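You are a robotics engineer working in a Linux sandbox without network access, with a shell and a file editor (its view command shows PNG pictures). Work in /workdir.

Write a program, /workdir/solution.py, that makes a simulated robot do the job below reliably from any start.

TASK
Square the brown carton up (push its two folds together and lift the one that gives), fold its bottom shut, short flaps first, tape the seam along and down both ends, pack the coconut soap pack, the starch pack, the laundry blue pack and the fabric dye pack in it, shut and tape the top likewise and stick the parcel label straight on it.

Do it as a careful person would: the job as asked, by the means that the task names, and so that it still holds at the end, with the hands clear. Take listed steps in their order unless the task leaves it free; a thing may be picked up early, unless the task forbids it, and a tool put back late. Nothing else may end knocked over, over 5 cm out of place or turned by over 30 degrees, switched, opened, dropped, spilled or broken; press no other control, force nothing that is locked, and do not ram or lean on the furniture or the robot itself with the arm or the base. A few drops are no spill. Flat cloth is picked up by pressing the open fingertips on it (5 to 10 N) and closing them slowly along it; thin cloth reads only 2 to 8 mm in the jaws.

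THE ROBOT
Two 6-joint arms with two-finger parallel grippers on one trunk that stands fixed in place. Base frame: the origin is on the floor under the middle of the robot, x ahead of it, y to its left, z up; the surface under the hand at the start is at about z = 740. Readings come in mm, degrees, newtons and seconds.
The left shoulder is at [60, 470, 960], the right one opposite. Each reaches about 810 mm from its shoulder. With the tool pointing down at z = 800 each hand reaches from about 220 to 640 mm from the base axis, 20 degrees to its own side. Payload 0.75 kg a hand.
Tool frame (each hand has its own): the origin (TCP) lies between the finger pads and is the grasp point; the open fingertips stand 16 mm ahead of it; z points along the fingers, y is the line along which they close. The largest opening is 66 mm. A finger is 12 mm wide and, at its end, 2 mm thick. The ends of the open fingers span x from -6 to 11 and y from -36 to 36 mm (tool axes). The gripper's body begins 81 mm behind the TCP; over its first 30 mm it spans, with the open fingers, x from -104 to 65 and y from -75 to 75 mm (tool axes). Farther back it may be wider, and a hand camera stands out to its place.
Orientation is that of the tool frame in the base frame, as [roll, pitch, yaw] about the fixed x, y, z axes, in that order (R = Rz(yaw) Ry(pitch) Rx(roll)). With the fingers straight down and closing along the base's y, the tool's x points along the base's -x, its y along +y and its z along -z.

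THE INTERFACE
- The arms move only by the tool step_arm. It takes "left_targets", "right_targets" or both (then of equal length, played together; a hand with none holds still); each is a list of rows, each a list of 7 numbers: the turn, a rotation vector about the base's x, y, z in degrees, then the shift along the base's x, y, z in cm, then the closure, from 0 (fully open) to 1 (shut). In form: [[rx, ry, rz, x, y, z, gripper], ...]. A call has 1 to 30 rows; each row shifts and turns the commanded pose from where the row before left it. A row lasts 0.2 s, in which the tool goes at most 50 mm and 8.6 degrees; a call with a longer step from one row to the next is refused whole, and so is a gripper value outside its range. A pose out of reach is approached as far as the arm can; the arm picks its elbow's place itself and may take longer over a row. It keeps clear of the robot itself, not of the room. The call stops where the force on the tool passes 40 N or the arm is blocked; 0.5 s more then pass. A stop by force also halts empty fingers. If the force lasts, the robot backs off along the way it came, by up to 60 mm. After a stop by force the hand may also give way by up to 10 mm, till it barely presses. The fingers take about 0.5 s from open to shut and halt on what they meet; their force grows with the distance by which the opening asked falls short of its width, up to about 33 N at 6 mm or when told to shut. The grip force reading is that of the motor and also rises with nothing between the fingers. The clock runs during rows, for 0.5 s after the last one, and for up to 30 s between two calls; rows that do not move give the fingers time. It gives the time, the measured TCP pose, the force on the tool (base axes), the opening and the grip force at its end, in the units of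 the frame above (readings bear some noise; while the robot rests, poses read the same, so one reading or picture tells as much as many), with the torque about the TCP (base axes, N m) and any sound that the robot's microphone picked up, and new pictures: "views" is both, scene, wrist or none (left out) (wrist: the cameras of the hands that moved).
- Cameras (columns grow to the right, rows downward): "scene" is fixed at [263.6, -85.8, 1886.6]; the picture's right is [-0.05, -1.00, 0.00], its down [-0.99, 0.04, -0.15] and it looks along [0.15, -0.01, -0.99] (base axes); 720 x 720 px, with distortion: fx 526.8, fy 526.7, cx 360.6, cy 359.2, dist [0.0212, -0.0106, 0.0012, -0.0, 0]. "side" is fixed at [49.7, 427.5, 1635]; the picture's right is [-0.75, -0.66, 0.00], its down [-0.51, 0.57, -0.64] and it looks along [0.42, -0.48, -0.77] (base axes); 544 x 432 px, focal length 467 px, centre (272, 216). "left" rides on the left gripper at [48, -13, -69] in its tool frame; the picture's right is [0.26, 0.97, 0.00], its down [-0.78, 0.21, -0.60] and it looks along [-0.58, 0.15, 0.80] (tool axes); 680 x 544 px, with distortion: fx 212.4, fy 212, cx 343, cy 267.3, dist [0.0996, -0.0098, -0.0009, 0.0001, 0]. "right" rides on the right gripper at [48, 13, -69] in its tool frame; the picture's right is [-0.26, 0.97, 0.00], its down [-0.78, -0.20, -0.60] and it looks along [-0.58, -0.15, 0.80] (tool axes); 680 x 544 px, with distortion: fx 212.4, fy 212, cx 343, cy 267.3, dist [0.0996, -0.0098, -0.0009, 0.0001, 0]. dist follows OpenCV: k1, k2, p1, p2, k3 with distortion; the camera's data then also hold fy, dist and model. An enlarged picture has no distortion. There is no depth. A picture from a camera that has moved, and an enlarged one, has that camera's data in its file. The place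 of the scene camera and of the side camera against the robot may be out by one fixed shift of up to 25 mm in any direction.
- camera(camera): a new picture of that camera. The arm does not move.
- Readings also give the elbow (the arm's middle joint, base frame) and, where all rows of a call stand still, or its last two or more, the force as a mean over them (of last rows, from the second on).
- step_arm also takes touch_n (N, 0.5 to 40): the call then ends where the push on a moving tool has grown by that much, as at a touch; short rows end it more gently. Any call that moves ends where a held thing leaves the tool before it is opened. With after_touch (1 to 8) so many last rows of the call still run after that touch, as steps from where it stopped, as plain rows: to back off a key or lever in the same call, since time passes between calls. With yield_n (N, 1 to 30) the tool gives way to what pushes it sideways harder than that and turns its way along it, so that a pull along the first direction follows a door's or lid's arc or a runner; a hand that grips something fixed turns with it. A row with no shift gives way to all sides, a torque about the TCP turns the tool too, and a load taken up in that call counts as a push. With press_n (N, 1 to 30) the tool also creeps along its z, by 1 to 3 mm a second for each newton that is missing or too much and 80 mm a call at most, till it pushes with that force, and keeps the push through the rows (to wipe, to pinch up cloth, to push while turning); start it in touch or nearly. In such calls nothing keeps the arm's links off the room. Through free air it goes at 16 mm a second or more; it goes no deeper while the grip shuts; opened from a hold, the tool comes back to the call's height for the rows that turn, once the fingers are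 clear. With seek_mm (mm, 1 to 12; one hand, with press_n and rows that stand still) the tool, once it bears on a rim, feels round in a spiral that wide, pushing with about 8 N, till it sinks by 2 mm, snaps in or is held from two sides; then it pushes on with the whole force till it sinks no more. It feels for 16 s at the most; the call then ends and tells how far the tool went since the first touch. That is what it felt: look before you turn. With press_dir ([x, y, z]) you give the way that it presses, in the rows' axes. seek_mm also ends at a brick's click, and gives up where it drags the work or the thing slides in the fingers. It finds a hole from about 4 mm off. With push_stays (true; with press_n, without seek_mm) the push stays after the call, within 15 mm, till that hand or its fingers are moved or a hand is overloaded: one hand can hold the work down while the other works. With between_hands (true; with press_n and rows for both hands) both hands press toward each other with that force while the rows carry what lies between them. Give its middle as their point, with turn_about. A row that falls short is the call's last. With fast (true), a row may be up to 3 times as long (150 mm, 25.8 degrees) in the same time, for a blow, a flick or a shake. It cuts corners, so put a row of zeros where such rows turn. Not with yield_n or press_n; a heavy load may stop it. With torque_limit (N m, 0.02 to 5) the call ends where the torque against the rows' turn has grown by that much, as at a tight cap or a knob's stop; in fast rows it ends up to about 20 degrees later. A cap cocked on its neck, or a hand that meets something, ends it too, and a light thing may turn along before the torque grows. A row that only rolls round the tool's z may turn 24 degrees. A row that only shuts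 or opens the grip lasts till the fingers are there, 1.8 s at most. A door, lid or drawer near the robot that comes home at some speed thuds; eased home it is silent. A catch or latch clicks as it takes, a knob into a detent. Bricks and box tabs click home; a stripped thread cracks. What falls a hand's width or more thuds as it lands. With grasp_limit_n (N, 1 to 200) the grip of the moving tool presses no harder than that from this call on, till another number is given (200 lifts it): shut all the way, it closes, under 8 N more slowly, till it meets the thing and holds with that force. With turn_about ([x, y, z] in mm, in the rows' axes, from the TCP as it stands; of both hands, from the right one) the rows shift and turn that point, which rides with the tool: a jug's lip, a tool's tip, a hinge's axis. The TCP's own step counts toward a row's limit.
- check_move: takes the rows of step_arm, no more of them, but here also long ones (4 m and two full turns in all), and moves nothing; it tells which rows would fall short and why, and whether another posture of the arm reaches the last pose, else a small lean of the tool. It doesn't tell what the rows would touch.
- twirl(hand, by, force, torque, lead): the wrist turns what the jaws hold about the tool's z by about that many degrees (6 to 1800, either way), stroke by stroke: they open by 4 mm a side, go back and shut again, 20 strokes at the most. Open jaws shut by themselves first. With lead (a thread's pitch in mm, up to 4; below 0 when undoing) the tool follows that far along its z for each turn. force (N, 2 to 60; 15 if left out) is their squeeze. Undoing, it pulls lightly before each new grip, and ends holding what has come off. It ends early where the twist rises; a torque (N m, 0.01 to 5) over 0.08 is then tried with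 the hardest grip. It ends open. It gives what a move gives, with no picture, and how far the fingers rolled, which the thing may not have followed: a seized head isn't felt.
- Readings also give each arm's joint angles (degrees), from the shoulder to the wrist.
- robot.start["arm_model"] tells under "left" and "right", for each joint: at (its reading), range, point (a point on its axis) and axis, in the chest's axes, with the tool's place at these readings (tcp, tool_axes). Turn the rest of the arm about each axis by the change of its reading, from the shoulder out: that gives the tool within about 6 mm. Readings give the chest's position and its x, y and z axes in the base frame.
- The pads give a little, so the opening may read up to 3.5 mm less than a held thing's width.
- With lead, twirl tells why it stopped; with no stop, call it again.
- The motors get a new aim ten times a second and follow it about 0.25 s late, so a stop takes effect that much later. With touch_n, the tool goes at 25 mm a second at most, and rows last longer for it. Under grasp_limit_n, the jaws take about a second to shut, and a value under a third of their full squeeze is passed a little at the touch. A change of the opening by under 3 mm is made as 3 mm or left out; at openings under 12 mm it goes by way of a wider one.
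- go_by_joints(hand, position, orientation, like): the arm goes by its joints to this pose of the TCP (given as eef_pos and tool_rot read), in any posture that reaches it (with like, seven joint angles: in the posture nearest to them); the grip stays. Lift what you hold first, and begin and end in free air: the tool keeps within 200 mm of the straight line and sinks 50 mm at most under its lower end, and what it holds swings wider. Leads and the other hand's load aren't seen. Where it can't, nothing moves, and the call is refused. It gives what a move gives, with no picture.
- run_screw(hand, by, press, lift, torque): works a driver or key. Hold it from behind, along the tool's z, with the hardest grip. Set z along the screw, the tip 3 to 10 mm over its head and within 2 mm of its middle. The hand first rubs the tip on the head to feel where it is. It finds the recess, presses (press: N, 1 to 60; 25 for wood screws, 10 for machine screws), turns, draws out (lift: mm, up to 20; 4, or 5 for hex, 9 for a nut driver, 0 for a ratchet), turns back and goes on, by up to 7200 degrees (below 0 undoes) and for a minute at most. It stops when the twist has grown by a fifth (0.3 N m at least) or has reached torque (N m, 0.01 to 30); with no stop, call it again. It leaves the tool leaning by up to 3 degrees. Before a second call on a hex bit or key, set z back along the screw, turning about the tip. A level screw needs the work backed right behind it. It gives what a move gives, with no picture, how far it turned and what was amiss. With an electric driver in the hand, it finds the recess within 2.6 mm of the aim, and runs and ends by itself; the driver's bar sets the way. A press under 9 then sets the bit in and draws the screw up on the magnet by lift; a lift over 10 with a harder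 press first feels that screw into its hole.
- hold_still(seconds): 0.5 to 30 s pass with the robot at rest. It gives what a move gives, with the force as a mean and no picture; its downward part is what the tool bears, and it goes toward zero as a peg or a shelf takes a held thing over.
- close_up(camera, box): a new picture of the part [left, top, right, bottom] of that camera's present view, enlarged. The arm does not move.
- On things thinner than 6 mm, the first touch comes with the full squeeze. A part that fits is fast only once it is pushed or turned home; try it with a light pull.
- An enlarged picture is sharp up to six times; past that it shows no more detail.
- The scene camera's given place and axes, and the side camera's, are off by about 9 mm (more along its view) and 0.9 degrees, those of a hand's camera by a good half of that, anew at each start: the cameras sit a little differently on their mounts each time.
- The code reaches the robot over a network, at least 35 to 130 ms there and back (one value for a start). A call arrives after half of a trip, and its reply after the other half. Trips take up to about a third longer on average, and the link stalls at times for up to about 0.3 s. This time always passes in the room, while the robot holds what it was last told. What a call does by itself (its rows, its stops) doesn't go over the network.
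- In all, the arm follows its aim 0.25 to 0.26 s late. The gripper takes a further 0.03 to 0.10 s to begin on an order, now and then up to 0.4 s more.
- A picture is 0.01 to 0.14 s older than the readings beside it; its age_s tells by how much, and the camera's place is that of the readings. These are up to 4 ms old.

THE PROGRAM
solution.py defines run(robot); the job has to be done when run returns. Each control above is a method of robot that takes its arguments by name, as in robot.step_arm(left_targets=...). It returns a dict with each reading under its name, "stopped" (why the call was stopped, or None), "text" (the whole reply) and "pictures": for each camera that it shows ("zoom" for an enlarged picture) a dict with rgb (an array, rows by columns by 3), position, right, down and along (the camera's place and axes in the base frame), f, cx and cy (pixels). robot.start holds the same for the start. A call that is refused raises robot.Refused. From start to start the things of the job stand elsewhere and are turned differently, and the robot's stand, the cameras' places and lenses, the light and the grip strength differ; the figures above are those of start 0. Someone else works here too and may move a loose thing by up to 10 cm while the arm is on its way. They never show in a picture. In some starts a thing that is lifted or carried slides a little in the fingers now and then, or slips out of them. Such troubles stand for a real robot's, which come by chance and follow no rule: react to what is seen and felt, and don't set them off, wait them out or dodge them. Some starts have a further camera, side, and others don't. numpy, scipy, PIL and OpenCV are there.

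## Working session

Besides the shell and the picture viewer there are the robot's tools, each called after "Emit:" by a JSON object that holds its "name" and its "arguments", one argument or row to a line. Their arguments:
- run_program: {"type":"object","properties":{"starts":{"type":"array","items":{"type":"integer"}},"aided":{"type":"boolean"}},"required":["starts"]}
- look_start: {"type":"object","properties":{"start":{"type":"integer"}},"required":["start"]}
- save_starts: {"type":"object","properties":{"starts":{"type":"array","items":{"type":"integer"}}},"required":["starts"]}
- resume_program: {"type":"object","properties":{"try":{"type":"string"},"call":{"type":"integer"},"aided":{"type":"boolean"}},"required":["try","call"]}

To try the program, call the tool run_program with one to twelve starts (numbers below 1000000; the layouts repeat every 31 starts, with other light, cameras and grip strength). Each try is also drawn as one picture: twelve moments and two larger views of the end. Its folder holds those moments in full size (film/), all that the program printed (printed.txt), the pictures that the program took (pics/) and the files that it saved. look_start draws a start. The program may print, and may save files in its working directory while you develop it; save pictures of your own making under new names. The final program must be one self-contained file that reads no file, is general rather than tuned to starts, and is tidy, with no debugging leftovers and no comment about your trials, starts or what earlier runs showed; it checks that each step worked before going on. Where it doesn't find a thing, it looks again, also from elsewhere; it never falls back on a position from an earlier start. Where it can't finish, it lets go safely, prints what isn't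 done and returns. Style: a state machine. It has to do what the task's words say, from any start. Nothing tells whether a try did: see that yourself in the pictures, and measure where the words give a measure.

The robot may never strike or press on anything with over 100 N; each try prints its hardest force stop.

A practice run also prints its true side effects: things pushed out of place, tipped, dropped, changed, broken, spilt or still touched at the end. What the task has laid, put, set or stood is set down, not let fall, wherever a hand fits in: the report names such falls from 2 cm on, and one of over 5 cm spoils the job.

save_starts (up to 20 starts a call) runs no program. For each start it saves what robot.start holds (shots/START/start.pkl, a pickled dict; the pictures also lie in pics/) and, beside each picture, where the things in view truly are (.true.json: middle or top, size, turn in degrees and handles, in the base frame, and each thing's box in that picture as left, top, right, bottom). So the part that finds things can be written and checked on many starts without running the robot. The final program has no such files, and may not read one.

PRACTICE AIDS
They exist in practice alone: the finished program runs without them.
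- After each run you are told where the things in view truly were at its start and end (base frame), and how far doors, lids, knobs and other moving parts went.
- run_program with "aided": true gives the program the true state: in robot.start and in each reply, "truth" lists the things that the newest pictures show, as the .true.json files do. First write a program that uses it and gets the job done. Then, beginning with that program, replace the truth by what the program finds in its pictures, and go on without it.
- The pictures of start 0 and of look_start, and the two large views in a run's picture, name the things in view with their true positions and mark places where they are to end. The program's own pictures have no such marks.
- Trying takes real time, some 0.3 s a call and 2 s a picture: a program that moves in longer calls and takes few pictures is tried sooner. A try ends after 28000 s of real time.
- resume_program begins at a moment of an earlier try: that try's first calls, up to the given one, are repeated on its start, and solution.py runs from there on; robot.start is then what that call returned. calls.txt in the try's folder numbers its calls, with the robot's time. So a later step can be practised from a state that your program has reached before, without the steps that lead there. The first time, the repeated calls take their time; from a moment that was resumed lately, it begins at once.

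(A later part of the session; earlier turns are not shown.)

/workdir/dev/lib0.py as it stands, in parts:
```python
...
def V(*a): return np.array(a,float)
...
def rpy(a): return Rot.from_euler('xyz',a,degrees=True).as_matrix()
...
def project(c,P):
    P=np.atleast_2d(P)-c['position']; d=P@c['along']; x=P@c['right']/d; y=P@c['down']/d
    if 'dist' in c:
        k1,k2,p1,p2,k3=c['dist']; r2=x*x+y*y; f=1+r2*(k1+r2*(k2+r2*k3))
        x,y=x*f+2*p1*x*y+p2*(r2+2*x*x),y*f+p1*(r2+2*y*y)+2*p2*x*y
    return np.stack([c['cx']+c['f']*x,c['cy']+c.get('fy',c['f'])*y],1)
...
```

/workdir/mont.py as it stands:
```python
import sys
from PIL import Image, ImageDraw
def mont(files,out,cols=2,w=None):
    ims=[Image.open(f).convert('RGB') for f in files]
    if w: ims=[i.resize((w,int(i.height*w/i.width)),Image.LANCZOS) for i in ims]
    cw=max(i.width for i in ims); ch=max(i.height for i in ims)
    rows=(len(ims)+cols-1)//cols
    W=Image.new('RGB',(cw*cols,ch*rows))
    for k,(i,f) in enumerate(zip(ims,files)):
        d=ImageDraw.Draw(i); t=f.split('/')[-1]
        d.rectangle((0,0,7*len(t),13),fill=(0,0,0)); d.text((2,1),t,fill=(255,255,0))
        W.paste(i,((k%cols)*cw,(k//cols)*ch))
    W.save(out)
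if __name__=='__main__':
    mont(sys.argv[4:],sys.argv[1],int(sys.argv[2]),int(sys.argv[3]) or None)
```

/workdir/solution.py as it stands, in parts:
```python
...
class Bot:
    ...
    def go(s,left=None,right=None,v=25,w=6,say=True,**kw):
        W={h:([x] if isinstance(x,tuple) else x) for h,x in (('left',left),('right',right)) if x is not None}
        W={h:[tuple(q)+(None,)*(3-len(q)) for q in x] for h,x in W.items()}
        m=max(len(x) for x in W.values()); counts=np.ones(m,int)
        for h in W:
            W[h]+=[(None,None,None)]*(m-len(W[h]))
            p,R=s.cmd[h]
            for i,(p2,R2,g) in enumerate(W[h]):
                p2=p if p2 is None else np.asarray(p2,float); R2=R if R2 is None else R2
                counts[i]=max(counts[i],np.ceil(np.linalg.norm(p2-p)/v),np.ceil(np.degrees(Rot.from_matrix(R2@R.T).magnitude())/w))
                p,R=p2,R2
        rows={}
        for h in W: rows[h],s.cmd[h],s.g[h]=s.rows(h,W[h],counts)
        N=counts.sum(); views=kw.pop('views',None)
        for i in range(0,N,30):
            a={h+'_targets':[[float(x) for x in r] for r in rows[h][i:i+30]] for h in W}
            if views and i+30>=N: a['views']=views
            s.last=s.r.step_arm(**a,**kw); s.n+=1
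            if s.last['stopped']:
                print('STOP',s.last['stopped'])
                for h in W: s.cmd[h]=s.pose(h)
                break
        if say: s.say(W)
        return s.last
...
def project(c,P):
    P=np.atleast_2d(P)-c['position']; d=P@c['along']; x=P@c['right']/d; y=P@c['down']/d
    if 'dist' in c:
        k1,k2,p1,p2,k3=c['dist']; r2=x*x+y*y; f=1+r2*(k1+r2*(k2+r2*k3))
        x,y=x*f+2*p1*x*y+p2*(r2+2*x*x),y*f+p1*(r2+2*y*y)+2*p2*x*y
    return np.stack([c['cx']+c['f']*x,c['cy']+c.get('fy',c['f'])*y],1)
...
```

Emit:
{"name": "run_program", "arguments": {
  "starts": [0]
}}

```text
start 0: the program ran to its end; ended at 31 s after 26 calls; force stops 0; side effects: none; picture: runs/005_start0/film.png
truly, at the start (base frame, mm): brown carton middle [407.0, -59.0, 742.0], turned -99.0 degrees; coconut soap pack middle [347.0, 238.0, 762.0], turned 37.0 degrees; brown carton inside top [363.0, -53.0, 818.0], turned -99.0 degrees; starch pack middle [400.0, 168.0, 761.0], turned 37.0 degrees; laundry blue pack middle [449.0, 315.0, 759.0], turned 37.0 degrees; fabric dye pack middle [502.0, 245.0, 758.0], turned 37.0 degrees; parcel label middle [483.0, -575.0, 815.0], turned -115.0 degrees; goods tray middle [425.0, 241.0, 745.0], turned -53.0 degrees; brown carton back bottom flap middle [296.0, -194.0, 751.0], turned to 0.0 degrees (shut 90.0, open 0.0); brown carton back wall middle [384.0, -208.0, 751.0], turned to 178.0 degrees (shut 90.0, open 0.0); brown carton front bottom flap middle [319.0, -46.0, 742.0], turned to 0.0 degrees (shut 90.0, open 0.0); brown carton left bottom flap middle [328.0, -12.0, 748.0], turned to 0.0 degrees (shut 90.0, open 0.0); brown carton left wall middle [412.0, -25.0, 748.0], turned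 to 2.0 degrees (shut 90.0, open 0.0); brown carton back top flap middle [472.0, -221.0, 751.0], turned to 0.0 degrees (shut 90.0, open 0.0); brown carton front top flap middle [495.0, -73.0, 742.0], turned to 0.0 degrees (shut 90.0, open 0.0); brown carton left top flap middle [496.0, -38.0, 748.0], turned to 0.0 degrees (shut 90.0, open 0.0)
truly, at the end (base frame, mm): brown carton middle [407.0, -59.0, 742.0], turned -99.0 degrees; coconut soap pack middle [347.0, 238.0, 762.0], turned 37.0 degrees; brown carton inside top [363.0, -53.0, 818.0], turned -99.0 degrees; starch pack middle [400.0, 168.0, 761.0], turned 37.0 degrees; laundry blue pack middle [449.0, 315.0, 759.0], turned 37.0 degrees; fabric dye pack middle [502.0, 245.0, 758.0], turned 37.0 degrees; parcel label middle [483.0, -575.0, 815.0], turned -115.0 degrees; brown carton back top flap middle [472.0, -221.0, 751.0], turned to 0.0 degrees (shut 90.0, open 0.0); brown carton front top flap middle [495.0, -73.0, 742.0], turned to 0.0 degrees (shut 90.0, open 0.0); brown carton left top flap middle [496.0, -38.0, 748.0], turned to 0.0 degrees (shut 90.0, open 0.0); brown carton back wall middle [384.0, -208.0, 751.0], turned to 178.0 degrees (shut 90.0, open 0.0); brown carton left wall middle [412.0, -25.0, 748.0], turned to 2.0 degrees (shut 90.0, open 0.0); blue tape gun middle [468.0, -410.0, 769.0], turned -3.0 degrees; brown carton back bottom flap middle [296.0, -194.0, 751.0], turned to 0.0 degrees (shut 90.0, open 0.0); brown carton front bottom flap middle [319.0, -46.0, 742.0], turned to 0.0 degrees (shut 90.0, open 0.0); brown carton left bottom flap middle [328.0, -12.0, 748.0], turned to 0.0 degrees (shut 90.0, open 0.0)
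truly, parts that move: brown carton back bottom flap turns from 90 (shut) to 0 (open) degrees: 0 at the start, 0 to 0 on the way, 0 at the end; brown carton back wall turns from 90 (shut) to 0 (open) degrees: 178 at the start, 178 to 178 on the way, 178 at the end; brown carton front bottom flap turns from 90 (shut) to 0 (open) degrees: 0 at the start, 0 to 0 on the way, 0 at the end; brown carton left bottom flap turns from 90 (shut) to 0 (open) degrees: 0 at the start, 0 to 0 on the way, 0 at the end; brown carton left wall turns from 90 (shut) to 0 (open) degrees: 2 at the start, 2 to 2 on the way, 2 at the end; brown carton back top flap turns from 90 (shut) to 0 (open) degrees: 0 at the start, 0 to 0 on the way, 0 at the end; brown carton front top flap turns from 90 (shut) to 0 (open) degrees: 0 at the start, 0 to 0 on the way, 0 at the end; brown carton left top flap turns from 90 (shut) to 0 (open) degrees: 0 at the start, 0 to 0 on the way, 0 at the end
 -198.   785.4] e[-29.9 -48.   31.4] er[-44.1 -10.2  18.3] F[5.  4.6 2.2] g0.0 q[ 43.  71.  34. -42.  93.  28.] 
#16 t21.1 r p[ 550.  -198.   783.2] e[-30.  -48.   33.2] er[-44.  -10.4  18.2] F[2.8 4.6 3.8] g0.0 q[ 43.  71.  34. -42.  93.  28.] 
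#17 t21.9 r p[ 550.  -198.1  782.9] e[-30.  -48.1  36.9] er[-44.  -10.4  18.2] F[2.9 2.7 3.1] g0.0 q[ 43.  71.  34. -42.  93.  28.] 
#18 t22.7 r p[ 549.1 -199.   777.5] e[-30.9 -49.   35.5] er[-43.9 -10.6  18.2] F[5.1 4.9 2.9] g0.0 q[ 43.  71.  36. -42.  92.  29.] 
#19 t23.4 r p[ 549.1 -199.2  775.6] e[-30.9 -49.2  37.6] er[-43.8 -10.6  18.1] F[3.2 2.8 3.2] g0.0 q[ 43.  71.  36. -42.  91.  30.] 
#20 t24.2 r p[ 549.  -199.3  775.4] e[-31.  -49.3  41.4] er[-43.8 -10.6  18.1] F[0.7 2.5 3.1] g0.0 q[ 43.  71.  36. -42.  91.  30.] 
#21 t25.0 r p[ 548.1 -200.2  769.6] e[-31.9 -50.2  39.6] er[-43.7 -10.7  18.5] F[5.1 5.4 2.2] g0.0 q[ 43.  70.  38. -42.  90.  30.] 
#22 t25.7 r p[ 547.1 -200.6  766.7] e[-32.9 -50.6  40.7] er[-43.7 -10.7  18.4] F[4.2 3.8 2.4] g0.0 q[ 43.  70.  38. -42.  90.  30.] 
#23 t26.9 r p[ 544.3 -203.3  813.7] e[-35.7 -53.3  13.7] er[-45.   -8.8  19.3] F[-0.4 -0.5 -5.1] g0.0 q[ 43.  66.  38. -42.  95.  26.] 
#24 t27.9 r p[ 545.4 -202.1  814. ] e[-34.6 -52.1  24. ] er[-44.7  -9.2  19.2] F[ 5.7  5.3 -3.1] g0.0 q[ 43.  66.  38. -42.  94.  26.] 
STOP stopped in row 4 (right hand): the force on the tool changed by as much as was asked; the commanded pose now lies on the row's line, as far along as the tool got
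#25 t29.4 r p[ 546.9 -201.1  812.8] e[0. 0. 0.] er[0. 0. 0.] F[-0.6 -0.6 -0.5] g0.0 q[ 43.  66.  38. -42.  94.  27.] 
{'stopped': "stopped in row 4 (right hand): the force on the tool changed by as much as was asked; the commanded pose now lies on the row's line, as far along as the tool got", 't': 29.4, 'right_eef_pos': [546.9, -201.1, 812.8], 'right_tool_rot': [-134.9, 1.8, -159.3], 'right_contact_force': [-0.6, -0.6, -0.5], 'right_wrist_torque': [0.2, -0.08, 0.12], 'right_grip_width': 0.0, 'right_gripper_force': 24.9, 'right_joint angles': [42.7, 66.0, 0.0, 38.2, -41.8, 93.7, 26.8], 'right_elbow': [279.1, -268.1, 1027.1], "right joints allow a turn about the tool's z of": [140.0, -200.0], 'stopped in row 4 (right hand)': "the force on the tool changed by as much as was asked; the commanded pose now lies on the row's line, as far along as the tool got", 'pictures': {}}
#26 t30.9 r p[ 562.8 -173.5  814.9] e[-17.2 -23.5  14.9] er[-21.8  -6.    8.9] F[3.7 3.5 2.3] g0.0 q[ 38.  71.  20. -22.  96.  28.]
```

```bash
cd /workdir; R=$(ls -d runs/* | tail -1); head -c 1300 $R/printed.txt; cat > dev/grid.py <<'E'
import sys,pickle; sys.path.insert(0,'dev')
from lib0 import *
R=sys.argv[1]
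for n,ax in (('h0',1),('h1',0),('h2',1)):
    c,l,t=pickle.load(open(f'{R}/{n}.pkl','rb')); im=np.array(Image.open(f'{R}/{n}.png'))
    p=V(*l['right_eef_pos']); Rm=rpy(l['right_tool_rot'])
    a,zz=np.meshgrid(np.arange(-120,120,.4),np.arange(-240,40,.4))
    P=p+a.reshape(-1,1)*Rm[:,ax]+zz.reshape(-1,1)*Rm[:,2]
    uv=project(c,P).reshape(*a.shape,2).astype('f4')
    o=cv2.remap(im,uv[...,0],uv[...,1],cv2.INTER_LINEAR); o=(255*(o/255.)**0.6).astype('u1')
    for g in range(-120,120,20): o[:,int((g+120)/.4)]=(255,0,0) if g==0 else (0,160,255)
    for g in range(-240,40,20): o[int((g+240)/.4)]=(255,0,0) if g==0 else (0,160,255)
    Image.fromarray(o).save(f'v/{n}.png')
E
python3 dev/grid.py $R; python3 mont.py v/a.png 3 0 v/h0.png v/h1.png v/h2.png
```

```text
#1 t4.1 l p[ 373.9  433.  1044.9] e[  3.9 -17.   -5.1] er[-0.3  0.9  0. ] F[ 8.3 -1.7 -2.1] g65.9 q[  6.  -8. 101.   0.  87.   6.] 
#1 t4.1 r p[ 436.6 -102.8 1101.6] e[-13.4  -2.8   1.6] er[-3.1  7.7 -2.6] F[0.3 1.8 5.8] g65.9 q[  45.   -0.  116. -172.   18.  175.] 
#2 t4.9 r p[ 437.5 -103.3 1100.3] e[-12.5 -53.3   0.3] er[ -6.1   6.2 -47.7] F[-1.5 -3.3  3.2] g65.9 q[  45.    0.  116. -171.   18.  175.] 
#5 t6.8 r p[ 435.1 -101.  1088.1] e[-14.9 -51.  -11.9] er[-45.9 -54.4 -19.9] F[-5.2 -1.5 -5.8] g0.0 q[  42.    0.  106. -154.  -13.  174.] 
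#7 t9.7 r p[ 436.7 -101.1 1100. ] e[-13.3 -51.1   0. ] er[  3.1 -15.2 -48.3] F[1.8 0.9 5.7] g0.0 q[  46.    6.  121. -176.   46.  164.] 
#9 t14.7 r p[ 553.7 -193.8  900. ] e[-26.3 -43.8   0. ] er[-44.5  -9.7  18.7] F[ 0.8  0.1 -1.5] g0.0 q[ 43.  69.  16. -44. 108.  13.] 
#10 t16.3 r p[ 550.6 -197.7  799.6] e[-29.4 -47.7   9.6] er[-44.6  -9.5  18.5] F[-17.  -15.    3.9] g0.0 q[ 43.  71.  31. -42.  96.  26.] 
#11 t17.1 r p[ 550.8 -197.5  799.2] e[-29.2 -47.5  29.2] er[-44.6  -9.6  18.5] F[-16.9 -14.4   4.8] g0.0 q[ 43.  71.  31. -42.  96.  26.] 
#12 t17.9 r p[ 551.1 -197.1  795.3] e[-28.9 -47.1  29.3] er[-44.4  -9.8  18.3] F[4.1 4.6 1.6] g0.0 q[ 43.  71.  32. -42.  95.  26.] 
#13 t18.8 r p[ 550.7 -197.3  791.1] e[-29.3 -47.3  29.1] er[-44.2 -10
```

View /workdir/v/a.png

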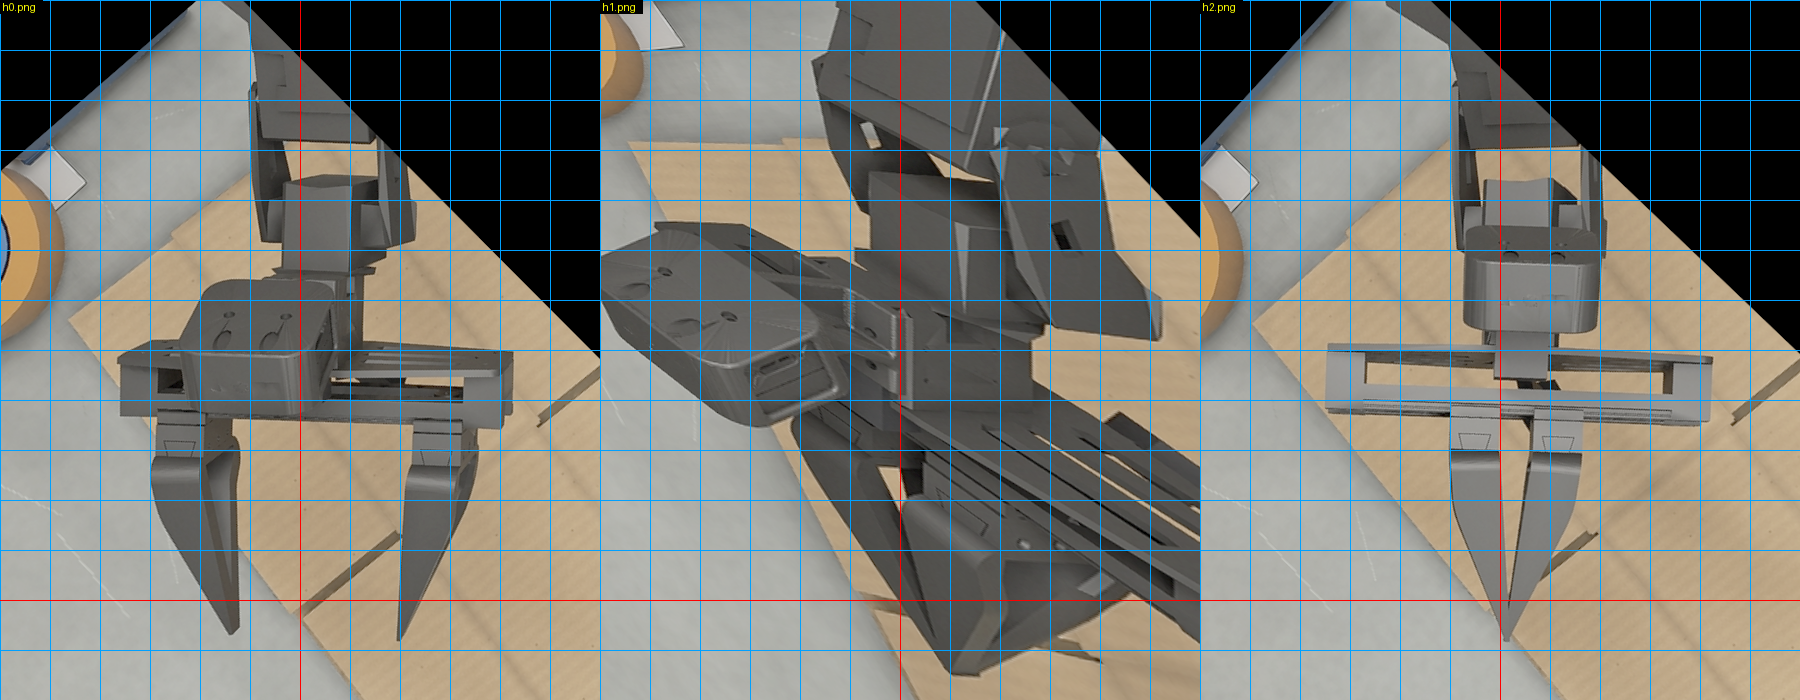

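```bash
cd /workdir
cat > dev/lib0.py <<'E'
import numpy as np, cv2, pickle, time
from PIL import Image
from scipy.spatial.transform import Rotation as Rot
np.set_printoptions(precision=1,suppress=True,linewidth=160)
LOG=[]
def log(*a):
    with open('log.txt','a') as f: print(*a,file=f)
def V(*a): return np.array(a,float)
def unit(v): v=np.asarray(v,float); return v/np.linalg.norm(v)
def rot(axis,deg): return Rot.from_rotvec(unit(axis)*np.radians(deg)).as_matrix()
def rpy(a): return Rot.from_euler('xyz',a,degrees=True).as_matrix()
def frame(z,y):
    z=unit(z); y=np.asarray(y,float); y=unit(y-z*(y@z)); return np.stack([np.cross(y,z),y,z],1)
DOWN=frame([0,0,-1],[0,1,0])
X,Y,Z=np.eye(3)
def Rz(a): c,s=np.cos(np.radians(a)),np.sin(np.radians(a)); return np.array([[c,-s,0],[s,c,0],[0,0,1]])
def Ry(a): c,s=np.cos(np.radians(a)),np.sin(np.radians(a)); return np.array([[c,0,s],[0,1,0],[-s,0,c]])
SH={'left':V(60,470,960),'right':V(60,-470,960)}; SG={'left':-1,'right':1}
LO=V(-175,-104,2,-175,-105,-175); HI=V(175,70,178,175,126,175)
L1,L2,L3,A1=305.94,300.0,199.7,11.31
def fk(h,q):
    s=SG[h]; B=Rz(s*q[0]); F=B@Ry(q[1]+q[2]); R=F@Rz(s*q[3])@Ry(q[4])@Rz(s*q[5])
    return SH[h]+(B@Ry(q[1]+A1))[:,2]*L1+F[:,2]*L2+R[:,2]*L3,R
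def wrap(a): return (a+180)%360-180
def iks(h,p,R):
    s=SG[h]; w=p-R[:,2]*L3-SH[h]; d=np.linalg.norm(w)
    if d>L1+L2-1: return []
    q1=np.degrees(np.arctan2(w[1],w[0])); a=np.degrees(np.arctan2(np.hypot(w[0],w[1]),w[2]))
    b=np.degrees(np.arccos((L1*L1+d*d-L2*L2)/(2*L1*d))); e=np.degrees(np.arccos((d*d-L1*L1-L2*L2)/(2*L1*L2)))
    q2=a-b-A1; q3=e+A1; M=(Rz(q1)@Ry(q2+q3)).T@R
    q5=np.degrees(np.arccos(np.clip(M[2,2],-1,1))); q4=np.degrees(np.arctan2(M[1,2],M[0,2])); q6=np.degrees(np.arctan2(M[2,1],-M[2,0]))
    return [V(s*q1,q2,q3,s*q4,q5,s*q6),V(s*q1,q2,q3,wrap(s*q4+180),-q5,wrap(s*q6+180))]
def margin(q): return min((q-LO).min(),(HI-q).min())
def ik(h,p,R,near):
    c=iks(h,p,R)
    if not c: return None
    for q in c: q[[3,5]]=near[[3,5]]+wrap(q[[3,5]]-near[[3,5]])
    return min(c,key=lambda q:np.abs(q-near).sum())
class Bot:
    def __init__(s,robot,cmd=None):
        s.r=robot; s.last=robot.start; s.cmd={}; s.g={}; s.n=0; s.truth={}; s.take(robot.start)
        for h in ('left','right'):
            s.cmd[h]=s.pose(h); s.g[h]=0.0 if s.last[h+'_gripper_force']<5 and s.last[h+'_grip_width']>60 else 1.0
    def take(s,r):
        if 'truth' in r and r['truth']: s.truth={t['name'].replace('brown carton','c'):t for t in r['truth']}
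    def pose(s,h): return V(*s.last[h+'_eef_pos']), rpy(s.last[h+'_tool_rot'])
    def q(s,h): return np.array(s.last[h+'_joint angles'])[[0,1,3,4,5,6]]
    def force(s,h): return V(*s.last[h+'_contact_force'])
    def go(s,left=None,right=None,v=25,w=6,say=True,**kw):
        W={h:([x] if isinstance(x,tuple) else x) for h,x in (('left',left),('right',right)) if x is not None}
        W={h:[tuple(q)+(None,)*(3-len(q)) for q in x] for h,x in W.items()}
        m=max(len(x) for x in W.values()); counts=np.ones(m,int); full={}
        for h in W:
            W[h]+=[(None,None,None)]*(m-len(W[h])); p,R=s.cmd[h]; g=s.g[h]; full[h]=[(p,R,g)]
            for i,(p2,R2,g2) in enumerate(W[h]):
                p2=p if p2 is None else np.asarray(p2,float); R2=R if R2 is None else R2; g=g if g2 is None else g2
                counts[i]=max(counts[i],np.ceil(np.linalg.norm(p2-p)/v-1e-6),np.ceil(np.degrees(Rot.from_matrix(R2@R.T).magnitude())/w-1e-6))
                p,R=p2,R2; full[h].append((p,R,g))
        paths={}
        for h in W:
            paths[h]=[]
            for (p,R,_),(p2,R2,g),n in zip(full[h],full[h][1:],counts):
                rv=Rot.from_matrix(R2@R.T).as_rotvec()
                paths[h]+=[(p+(p2-p)*k/n,Rot.from_rotvec(rv*k/n).as_matrix()@R,g) for k in range(1,n+1)]
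        return s.play(paths,say,**kw)
    def goj(s,left=None,right=None,v=40,w=8,say=True,**kw):
        """joint-space move; targets (p,R[,g[,near]])"""
        T={h:tuple(x)+(None,)*(4-len(x)) for h,x in (('left',left),('right',right)) if x is not None}; Q={}
        for h,(p,R,g,near) in T.items():
            q0=ik(h,*s.cmd[h],s.q(h)); c=[q for q in iks(h,p,R) if margin(q)>0]; assert c,('unreachable',h,p,iks(h,p,R))
            Q[h]=(q0,min(c,key=lambda q:np.abs(q-(q0 if near is None else near)).sum()))
        n=1
        while True:
            paths={h:[(*fk(h,a+(b-a)*k/n),s.g[h] if T[h][2] is None else T[h][2]) for k in range(n+1)] for h,(a,b) in Q.items()}
            if all(np.abs(b-a).max()/n<10 for a,b in Q.values()) and all(np.linalg.norm(b[0]-a[0])<v and np.degrees(Rot.from_matrix(b[1]@a[1].T).magnitude())<w for P in paths.values() for a,b in zip(P,P[1:])): break
            n+=1
        return s.play({h:P[1:] for h,P in paths.items()},say,**kw)
    def play(s,paths,say=True,**kw):
        for h,P in paths.items():
            q=s.q(h)
            for p,R,g in P:
                q2=ik(h,p,R,q); assert q2 is not None and margin(q2)>-1,('path',h,p,q2)
                q=q2
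        N=len(next(iter(paths.values()))); views=kw.pop('views',None)
        for i in range(0,N,30):
            a={}; c0=dict(s.cmd)
            for h,P in paths.items():
                rows=[]; p,R=s.cmd[h]
                for p2,R2,g in P[i:i+30]:
                    rows.append([float(x) for x in (*Rot.from_matrix(R2@R.T).as_rotvec(degrees=True),*(p2-p)/10,g)]); p,R=p2,R2
                a[h+'_targets']=rows; s.cmd[h]=(p,R); s.g[h]=g
            if views and i+30>=N: a['views']=views
            s.last=s.r.step_arm(**a,**kw); s.n+=1; s.take(s.last)
            odd={k:v for k,v in s.last.items() if not k.startswith(('left_','right_','chest','stopped')) and 'allow a turn' not in k and k not in('t','text','pictures','truth')}
            if odd: log('  NOTE',odd)
            if s.last['stopped'] or any('out of reach' in k for k in odd):
                log('  STOP',s.last['stopped'])
                for h in paths:
                    p=s.pose(h)[0]; P=[c0[h]]+[x[:2] for x in paths[h][i:i+30]]; best=None
                    for (a0,R0),(a1,R1) in zip(P,P[1:]):
                        d=a1-a0; f=np.clip((p-a0)@d/max(d@d,1e-9),0,1); e=np.linalg.norm(a0+f*d-p)
                        if best is None or e<best[0]: best=(e,a0+f*d,R0 if f<.5 else R1)
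                    s.cmd[h]=best[1:]
                break
        if say: s.say(paths)
        return s.last
    def say(s,hs=('left','right')):
        for h in hs:
            p,R=s.pose(h)
            log(f"#{s.n} t{s.last['t']} {h[0]} p{p} e{p-s.cmd[h][0]} er{Rot.from_matrix(R@s.cmd[h][1].T).as_rotvec(degrees=True)} F{s.force(h)} g{s.last[h+'_grip_width']} q{s.q(h).round().astype(int)}")
    def wait(s,t): s.last=s.r.hold_still(seconds=t); s.n+=1; s.take(s.last)
    def pic(s,cam,name=None,box=None):
        r=s.r.camera(camera=cam) if box is None else s.r.close_up(camera=cam,box=[int(x) for x in box]); s.n+=1
        p=r['pictures'][cam if box is None else 'zoom']; s.take(r)
        if name:
            Image.fromarray(p['rgb']).save(name+'.png'); pickle.dump(({k:v for k,v in p.items() if k!='rgb'},{k:v for k,v in s.last.items() if k!='pictures'},r.get('truth')),open(name+'.pkl','wb'))
        return p
    def tell(s,*names):
        t=s.truth
        log('   TRUTH',{k[2:].replace('bottom','b').replace('top','t').replace(' flap',''):v['now'] for k,v in t.items() if 'now' in v},[(n,t[n].get('centre'),t[n].get('yaw'),t[n].get('tilt')) for n in ('c',)+names if n in t])
def project(c,P):
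    P=np.atleast_2d(P)-c['position']; d=P@c['along']; x=P@c['right']/d; y=P@c['down']/d
    if 'dist' in c:
        k1,k2,p1,p2,k3=c['dist']; r2=x*x+y*y; f=1+r2*(k1+r2*(k2+r2*k3))
        x,y=x*f+2*p1*x*y+p2*(r2+2*x*x),y*f+p1*(r2+2*y*y)+2*p2*x*y
    return np.stack([c['cx']+c['f']*x,c['cy']+c.get('fy',c['f'])*y],1)
def boxat(c,P,half):
    u,v=project(c,P)[0]; H,W=c['rgb'].shape[:2]; hv=half*H/W
    u=np.clip(u,half,W-half); v=np.clip(v,hv,H-hv)
    return [u-half,v-hv,u+half,v+hv]
E
python3 -c "
import sys; sys.path.insert(0,'dev')
from lib0 import *
print(fk('right',[12.3, 48.7, 54.3, 0.8, 79.1, -77.6])[0], iks('right',V(596.5, -349.4, 846.4),rpy([177.8, 0.4, -90.3])))
print(iks('left',V(372.1, 398.7, 1049.6),rpy([-179.7, -0.7, -179.9])))
print(iks('right',V(546.9, -201.1, 812.8),rpy([-134.9, 1.8, -159.3])))
"
cat > dev/e3.py <<'E'
def run(robot):
    b=Bot(robot); c=b.truth['c']; C=V(*c['centre']); C[2]=740; u=Rz(c['yaw'])@X; w=np.cross(Z,u)
    P=lambda a,z,s=0: C+u*a+Z*z+w*s
    sc=robot.start['pictures']['scene']; sd=robot.start['pictures']['side']
    def look(n): b.pic('side',n,boxat(sd,P(60,60),130)); b.tell()
    # pads face along u
    tl=lambda a: frame(-Z*np.cos(np.radians(a))+u*np.sin(np.radians(a)),-u)
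    tip=lambda p,R,y=0: (p-R[:,2]*16-R[:,1]*y,R)
    RL=tl(28); RR=tl(-28)
    b.goj(left=(*tip(P(-135,100),RL),1.0),right=(*tip(P(285,100),RR),1.0))
    b.go(left=tip(P(-135,25),RL),right=tip(P(285,25),RR),v=15)
    for z in (15,10,5,0,-5,-10): b.go(left=tip(P(-135,z),RL),right=tip(P(285,z),RR))
    look('s0')
    b.go(left=tip(P(-110,-3),RL),right=tip(P(262,-3),RR),v=5); look('s1')
    b.go(left=tip(P(-102,-3),RL),right=tip(P(250,0),RR),v=5); look('s2')
    for a in (10,30,60,90,110):
        r=np.radians(a); b.go(right=tip(P(110+125*np.cos(r),125*np.sin(r)-10),RR),v=10); look(f's{a:03d}')
    b.go(left=tip(P(-160,30),RL),right=tip(P(200,130),RR),v=10); look('t0')
    b.wait(5); look('t1')
E
cat dev/lib0.py dev/e3.py > solution.py
cat > last.sh <<'E'
ls -d /workdir/runs/* | sort -t/ -k4 -n | tail -${1:-1}
E
chmod +x last.sh
```

```text
[ 596.8 -350.2  845.9] [array([ 12.4,  48.6,  54.4,   0.9,  79.1, -77.5]), array([  12.4,   48.6,   54.4, -179.1,  -79.1,  102.5])]
[array([ 12.6,  -7.1, 100.1,   0.4,  87.6,  12.7]), array([  12.6,   -7.1,  100.1, -179.6,  -87.6, -167.3])]
[array([ 42.7,  65.9,  38.4, -41.8,  93.6,  26.9]), array([  42.7,   65.9,   38.4,  138.2,  -93.6, -153.1])]
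```

Emit:
{"name": "run_program", "arguments": {
  "starts": [0],
  "aided": true
}}

```text
start 0: the program ran to its end; ended at 30 s after 27 calls; force stops 1, the hardest at 48 N; side effects: none; picture: runs/006_start0/film.png
truly, at the start (base frame, mm): brown carton middle [407.0, -59.0, 742.0], turned -99.0 degrees; coconut soap pack middle [347.0, 238.0, 762.0], turned 37.0 degrees; brown carton inside top [363.0, -53.0, 818.0], turned -99.0 degrees; starch pack middle [400.0, 168.0, 761.0], turned 37.0 degrees; laundry blue pack middle [449.0, 315.0, 759.0], turned 37.0 degrees; fabric dye pack middle [502.0, 245.0, 758.0], turned 37.0 degrees; parcel label middle [483.0, -575.0, 815.0], turned -115.0 degrees; goods tray middle [425.0, 241.0, 745.0], turned -53.0 degrees; brown carton back bottom flap middle [296.0, -194.0, 751.0], turned to 0.0 degrees (shut 90.0, open 0.0); brown carton back wall middle [384.0, -208.0, 751.0], turned to 178.0 degrees (shut 90.0, open 0.0); brown carton front bottom flap middle [319.0, -46.0, 742.0], turned to 0.0 degrees (shut 90.0, open 0.0); brown carton left bottom flap middle [328.0, -12.0, 748.0], turned to 0.0 degrees (shut 90.0, open 0.0); brown carton left wall middle [412.0, -25.0, 748.0], turned to 2.0 degrees (shut 90.0, open 0.0); brown carton back top flap middle [472.0, -221.0, 751.0], turned to 0.0 degrees (shut 90.0, open 0.0); brown carton front top flap middle [495.0, -73.0, 742.0], turned to 0.0 degrees (shut 90.0, open 0.0); brown carton left top flap middle [496.0, -38.0, 748.0], turned to 0.0 degrees (shut 90.0, open 0.0)
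truly, at the end (base frame, mm): brown carton middle [410.0, -35.0, 742.0], turned -99.0 degrees; coconut soap pack middle [347.0, 238.0, 762.0], turned 37.0 degrees; brown carton inside top [366.0, -28.0, 818.0], turned -99.0 degrees; starch pack middle [400.0, 168.0, 761.0], turned 37.0 degrees; laundry blue pack middle [449.0, 315.0, 759.0], turned 37.0 degrees; fabric dye pack middle [502.0, 245.0, 758.0], turned 37.0 degrees; parcel label middle [483.0, -575.0, 815.0], turned -115.0 degrees; brown carton left wall middle [416.0, -1.0, 748.0], turned to 2.0 degrees (shut 90.0, open 0.0); goods tray middle [425.0, 241.0, 745.0], turned -53.0 degrees; brown carton left bottom flap middle [332.0, 13.0, 748.0], turned to 0.0 degrees (shut 90.0, open 0.0); brown carton left top flap middle [500.0, -14.0, 748.0], turned to 0.0 degrees (shut 90.0, open 0.0); brown carton back wall middle [387.0, -183.0, 751.0], turned to 178.0 degrees (shut 90.0, open 0.0); brown carton front bottom flap middle [323.0, -21.0, 742.0], turned to 0.0 degrees (shut 90.0, open 0.0); brown carton right bottom flap middle [297.0, -204.0, 744.0], turned to -0.0 degrees (shut 90.0, open 0.0); brown carton front top flap middle [498.0, -49.0, 742.0], turned to 0.0 degrees (shut 90.0, open 0.0); brown carton back top flap middle [474.0, -197.0, 751.0], turned to 0.0 degrees (shut 90.0, open 0.0)
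truly, parts that move: brown carton back bottom flap turns from 90 (shut) to 0 (open) degrees: 0 at the start, 0 to 0 on the way, 0 at the end; brown carton back wall turns from 90 (shut) to 0 (open) degrees: 178 at the start, 178 to 178 on the way, 178 at the end; brown carton front bottom flap turns from 90 (shut) to 0 (open) degrees: 0 at the start, 0 to 0 on the way, 0 at the end; brown carton left bottom flap turns from 90 (shut) to 0 (open) degrees: 0 at the start, 0 to 0 on the way, 0 at the end; brown carton left wall turns from 90 (shut) to 0 (open) degrees: 2 at the start, 2 to 2 on the way, 2 at the end; brown carton back top flap turns from 90 (shut) to 0 (open) degrees: 0 at the start, 0 to 0 on the way, 0 at the end; brown carton front top flap turns from 90 (shut) to 0 (open) degrees: 0 at the start, 0 to 0 on the way, 0 at the end; brown carton left top flap turns from 90 (shut) to 0 (open) degrees: 0 at the start, 0 to 0 on the way, 0 at the end
```

```bash
cd /workdir; R=$(./last.sh); cat $R/log.txt; python3 mont.py v/a.png 4 450 $R/s?.png $R/s???.png $R/t?.png
```

```text
#1 t2.2 l p[425.2  86.4 855.7] e[-4.1  4.6  1.6] er[ 0.2  0.4 -0. ] F[-8.9  7.   1.6] g0.0 q[37 34 85 32 52 11]
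#1 t2.2 r p[ 357.3 -348.   854.6] e[-3.9 -0.1  0.5] er[0.5 0.8 0.2] F[ 9.7  1.2 -3.7] g0.0 q[  6   5 133  42  44 -17]
#2 t3.8 l p[429.5  83.5 784.8] e[0.2 1.7 5.7] er[-0.4 -0.2  0.5] F[ 2.4 -1.2  5.5] g0.0 q[37 42 86 37 44  4]
#2 t3.8 r p[ 359.8 -349.1  787.6] e[-1.4 -1.2  8.5] er[ 0.8 -0.8 -0.2] F[2.4 0.2 4.9] g0.0 q[  5  17 135  58  33 -38]
#3 t4.5 l p[429.2  83.5 774.5] e[-0.1  1.7  5.4] er[-0.4 -0.1  0.5] F[2.4 0.2 4.8] g0.0 q[37 43 86 38 43  2]
#3 t4.5 r p[ 359.8 -349.2  777.6] e[-1.4 -1.3  8.5] er[ 0.8 -0.8 -0.3] F[1.9 0.3 3.7] g0.0 q[  5  19 136  61  32 -41]
#4 t5.3 l p[428.7  83.8 769.4] e[-0.6  2.   5.3] er[-0.4 -0.1  0.5] F[-1.7  1.5  5.4] g0.0 q[37 44 86 38 42  2]
#4 t5.3 r p[ 358.5 -349.2  771.1] e[-2.7 -1.3  7. ] er[ 0.8 -0.5 -0.3] F[-1.  -1.4  4.7] g0.0 q[  5  20 136  63  32 -42]
#5 t6.1 l p[428.6  84.1 763.9] e[-0.7  2.3  4.8] er[-0.4 -0.1  0.5] F[-0.3  0.5  4.2] g0.0 q[37 44 86 38 42  1]
#5 t6.1 r p[ 358.2 -349.   766.2] e[-3.  -1.1  7.1] er[ 0.8 -0.5 -0.3] F[-1.7 -0.2  5. ] g0.0 q[  5  22 136  64  31 -44]
#6 t6.8 l p[427.8  84.4 757.5] e[-1.5  2.6  3.4] er[-0.3  0.   0.5] F[-2.6  2.7  4.8] g0.0 q[37 45 86 39 41  1]
#6 t6.8 r p[ 357.6 -349.1  761.2] e[-3.6 -1.2  7.1] er[ 0.8 -0.5 -0.3] F[-1.7  0.3  5.5] g0.0 q[  5  22 136  66  31 -46]
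#7 t7.6 l p[428.1  84.4 754.9] e[-1.2  2.6  5.8] er[-0.4 -0.   0.4] F[-2.5  3.9  6.9] g0.0 q[37 45 86 39 41  0]
#7 t7.6 r p[ 356.7 -349.4  756. ] e[-4.5 -1.5  6.9] er[ 0.8 -0.3 -0.2] F[-5.9 -1.6  8.4] g0.0 q[  5  24 136  67  30 -47]
#8 t8.4 l p[428.6  84.1 754.5] e[-0.7  2.3 10.4] er[-0.6 -0.1  0.4] F[-10.9  11.5  14.4] g0.0 q[37 45 86 40 41  0]
#8 t8.4 r p[ 357.3 -349.4  755.5] e[-3.9 -1.5 11.4] er[ 0.9 -0.8  0.3] F[-16.4 -12.4  31.9] g0.0 q[  5  24 136  68  30 -49]
   TRUTH {'left wall': 2.0, 'left b': 0.0, 'left t': 0.0, 'back wall': 178.0, 'front b': 0.0, 'front t': 0.0, 'back b': 0.0} [('c', [407.0, -59.0, 742.0], -99.0, 0)]
  NOTE {'stops so far': '1, the hardest at 48 N'}
  STOP stopped in row 3 (right hand): the force on the tool passed its limit at 48 N (the readings are from after the stop); the commanded pose is now the measured one
#10 t9.7 l p[429.4  81.3 754.9] e[0.6 2.7 9.9] er[-0.7  0.2  0.6] F[ 5.9 -3.6  1.1] g0.0 q[37 46 85 40 41  1]
#10 t9.7 r p[ 358.8 -347.9  757.6] e[-3.  -3.4 12.4] er[ 1.  -1.1  0. ] F[-0.2  1.   1.4] g0.0 q[  5  23 136  68  30 -48]
   TRUTH {'left wall': 2.0, 'left b': 0.0, 'left t': 0.0, 'back wall': 178.0, 'front b': 0.0, 'front t': 0.0, 'back b': 0.0} [('c', [407.0, -59.0, 742.0], -99.0, 0)]
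  NOTE {'stops so far': '1, the hardest at 48 N'}
#12 t11.8 l p[425.9  54.3 766.8] e[ 1.8  5.1 15.7] er[-1.  -0.5  0.9] F[-9.6  8.4  3.5] g0.0 q[40 46 82 37 42  6]
#12 t11.8 r p[ 357.2 -320.3  759.2] e[-9.5 -7.   5.1] er[ 0.8  0.4 -0. ] F[-3.2 -2.4 -4.3] g0.0 q[ 11  23 134  67  30 -42]
   TRUTH {'left wall': 2.0, 'left t': 0.0, 'left b': 0.0, 'back wall': 178.0, 'front t': 0.0, 'front b': 0.0, 'back b': 0.0, 'back t': 0.0} [('c', [407.0, -59.0, 742.0], -99.0, 0)]
  NOTE {'stops so far': '1, the hardest at 48 N'}
#14 t13.1 r p[ 358.2 -304.7  767.8] e[-11.2  -8.    2. ] er[ 0.5  0.8 -0. ] F[-0.7 -1.3 -6.4] g0.0 q[ 14  22 133  64  30 -35]
   TRUTH {'left wall': 2.0, 'left b': 0.0, 'left t': 0.0, 'back wall': 178.0, 'front b': 0.0, 'front t': 0.0, 'back b': 0.0, 'back t': 0.0} [('c', [410.0, -47.0, 742.0], -100.0, 0)]
  NOTE {'stops so far': '1, the hardest at 48 N'}
#16 t14.9 r p[ 363.9 -290.8  807.9] e[-7.8 -8.8  1.3] er[ 0.3  0.6 -0.1] F[-1.6 -0.8 -8. ] g0.0 q[ 16  15 131  53  33 -19]
   TRUTH {'left wall': 2.0, 'left b': 0.0, 'left t': 0.0, 'back wall': 178.0, 'front b': 0.0, 'front t': 0.0, 'back b': 0.0, 'back t': 0.0} [('c', [410.0, -47.0, 742.0], -100.0, 0)]
  NOTE {'stops so far': '1, the hardest at 48 N'}
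#18 t17.0 r p[ 371.5 -244.8  851.2] e[-7.3 -8.  -1.2] er[-0.   0.6 -0.1] F[-0.5 -0.8 -7.6] g0.0 q[ 24  11 124  42  36   0]
   TRUTH {'left wall': 2.0, 'left b': 0.0, 'left t': 0.0, 'back wall': 178.0, 'front b': 0.0, 'front t': 0.0, 'back b': 0.0, 'back t': 0.0} [('c', [410.0, -47.0, 742.0], -100.0, 0)]
  NOTE {'stops so far': '1, the hardest at 48 N'}
#20 t19.1 r p[ 384.9 -182.3  879. ] e[-3.7 -7.2  9.9] er[ 0.6 -0.9 -0.1] F[-8.  -5.8  1.5] g0.0 q[ 32  13 115  36  37  15]
   TRUTH {'left wall': 2.0, 'left b': 0.0, 'left t': 0.0, 'back wall': 178.0, 'front b': 0.0, 'front t': 0.0, 'back t': 0.0, 'back b': 0.0} [('c', [410.0, -47.0, 742.0], -100.0, 0)]
  NOTE {'stops so far': '1, the hardest at 48 N'}
#22 t20.9 r p[ 390.2 -142.6  870.7] e[-5.1 -9.8  9.1] er[ 0.4 -0.6  0.2] F[-8.2 -6.9  0.6] g0.0 q[ 37  18 108  34  37  21]
   TRUTH {'left wall': 2.0, 'left b': 0.0, 'left t': 0.0, 'back wall': 178.0, 'front b': 0.0, 'front t': 0.0, 'back b': 0.0, 'back t': 0.0} [('c', [410.0, -47.0, 742.0], -100.0, 0)]
  NOTE {'stops so far': '1, the hardest at 48 N'}
#24 t24.4 l p[431.2 111.2 782.5] e[-2.   4.8 -1.6] er[-0.   1.1  0.7] F[10.5 -7.8 -7.6] g0.0 q[34 40 89 38 45  0]
#24 t24.4 r p[ 372.8 -267.4  887.6] e[-1.7 -3.4  3.5] er[ 0.2 -0.   0.1] F[10.   4.3 -3.9] g0.0 q[ 20   5 124  38  43   2]
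   TRUTH {'left wall': 2.0, 'left b': 0.0, 'left t': 0.0, 'back wall': 178.0, 'front b': 0.0, 'front t': 0.0, 'back t': 0.0, 'back b': 0.0} [('c', [410.0, -35.0, 742.0], -99.0, 0)]
   TRUTH {'left wall': 2.0, 'left b': 0.0, 'left t': 0.0, 'back wall': 178.0, 'front b': 0.0, 'front t': 0.0, 'back t': 0.0, 'back b': 0.0} [('c', [410.0, -35.0, 742.0], -99.0, 0)]
```

View /workdir/v/a.png

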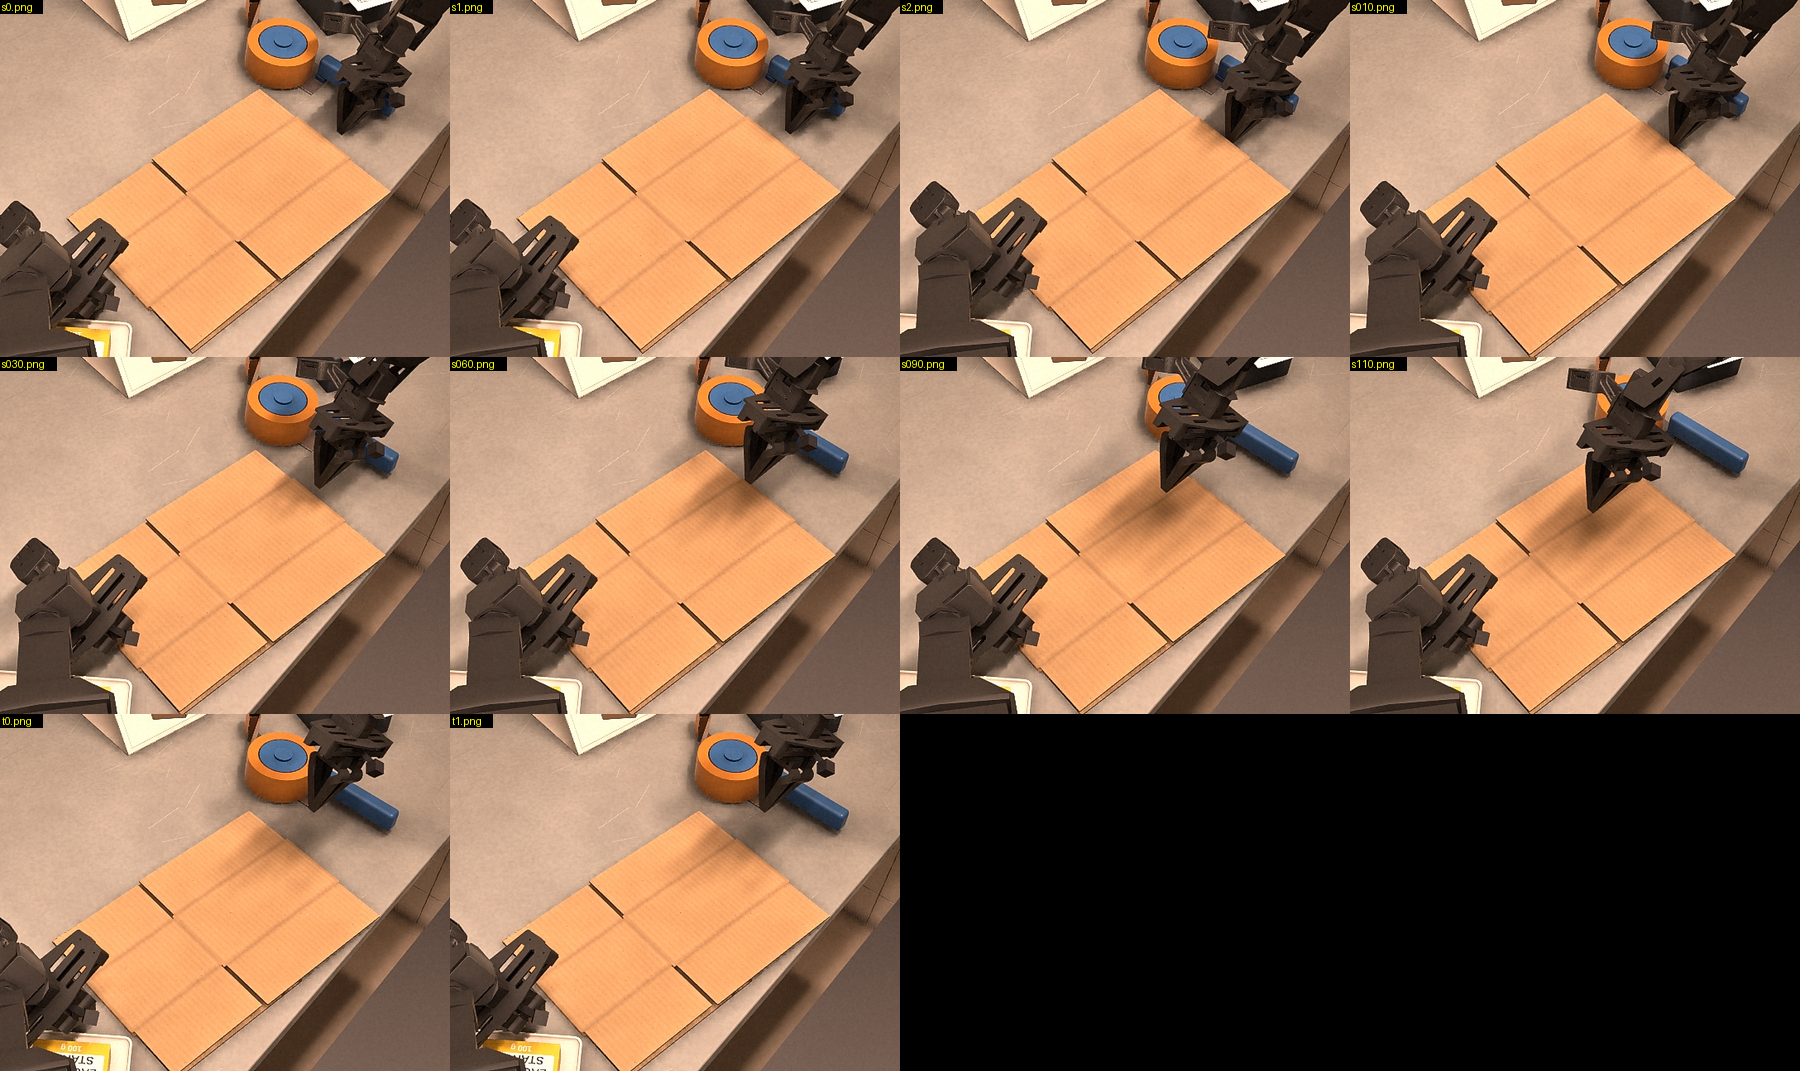

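```bash
cd /workdir; cat > dev/e4.py <<'E'
def run(robot):
    b=Bot(robot); rng=np.random.default_rng(1); D=[]
    def rec():
        D.append({h:(b.cmd[h],b.pose(h),b.q(h),b.force(h),V(*b.last[h+'_wrist_torque'])) for h in SH}|{'t':b.last['t']})
    rec()
    for k in range(12):
        T={}
        for h in SH:
            while True:
                s=-SG[h]; p=V(rng.uniform(320,560),s*rng.uniform(130,330),rng.uniform(900,1000))
                R=rot(V(*rng.normal(size=2),0),rng.uniform(0,35))@Rz(rng.uniform(-60,60))@DOWN
                c=iks(h,p,R)
                if c and margin(c[0])>10 and c[0][4]>20: break
            T[h]=(p,R)
        b.goj(**T); rec()
        if k%4==0: b.wait(2); rec()
        for j in range(3):
            b.go(**{h:(b.cmd[h][0]+rng.normal(size=3)*8,rot(rng.normal(size=3),3)@b.cmd[h][1]) for h in SH},v=5); rec()
    pickle.dump(D,open('D.pkl','wb'))
E
cat dev/lib0.py dev/e4.py > solution.py
```

```text
(no output)
```

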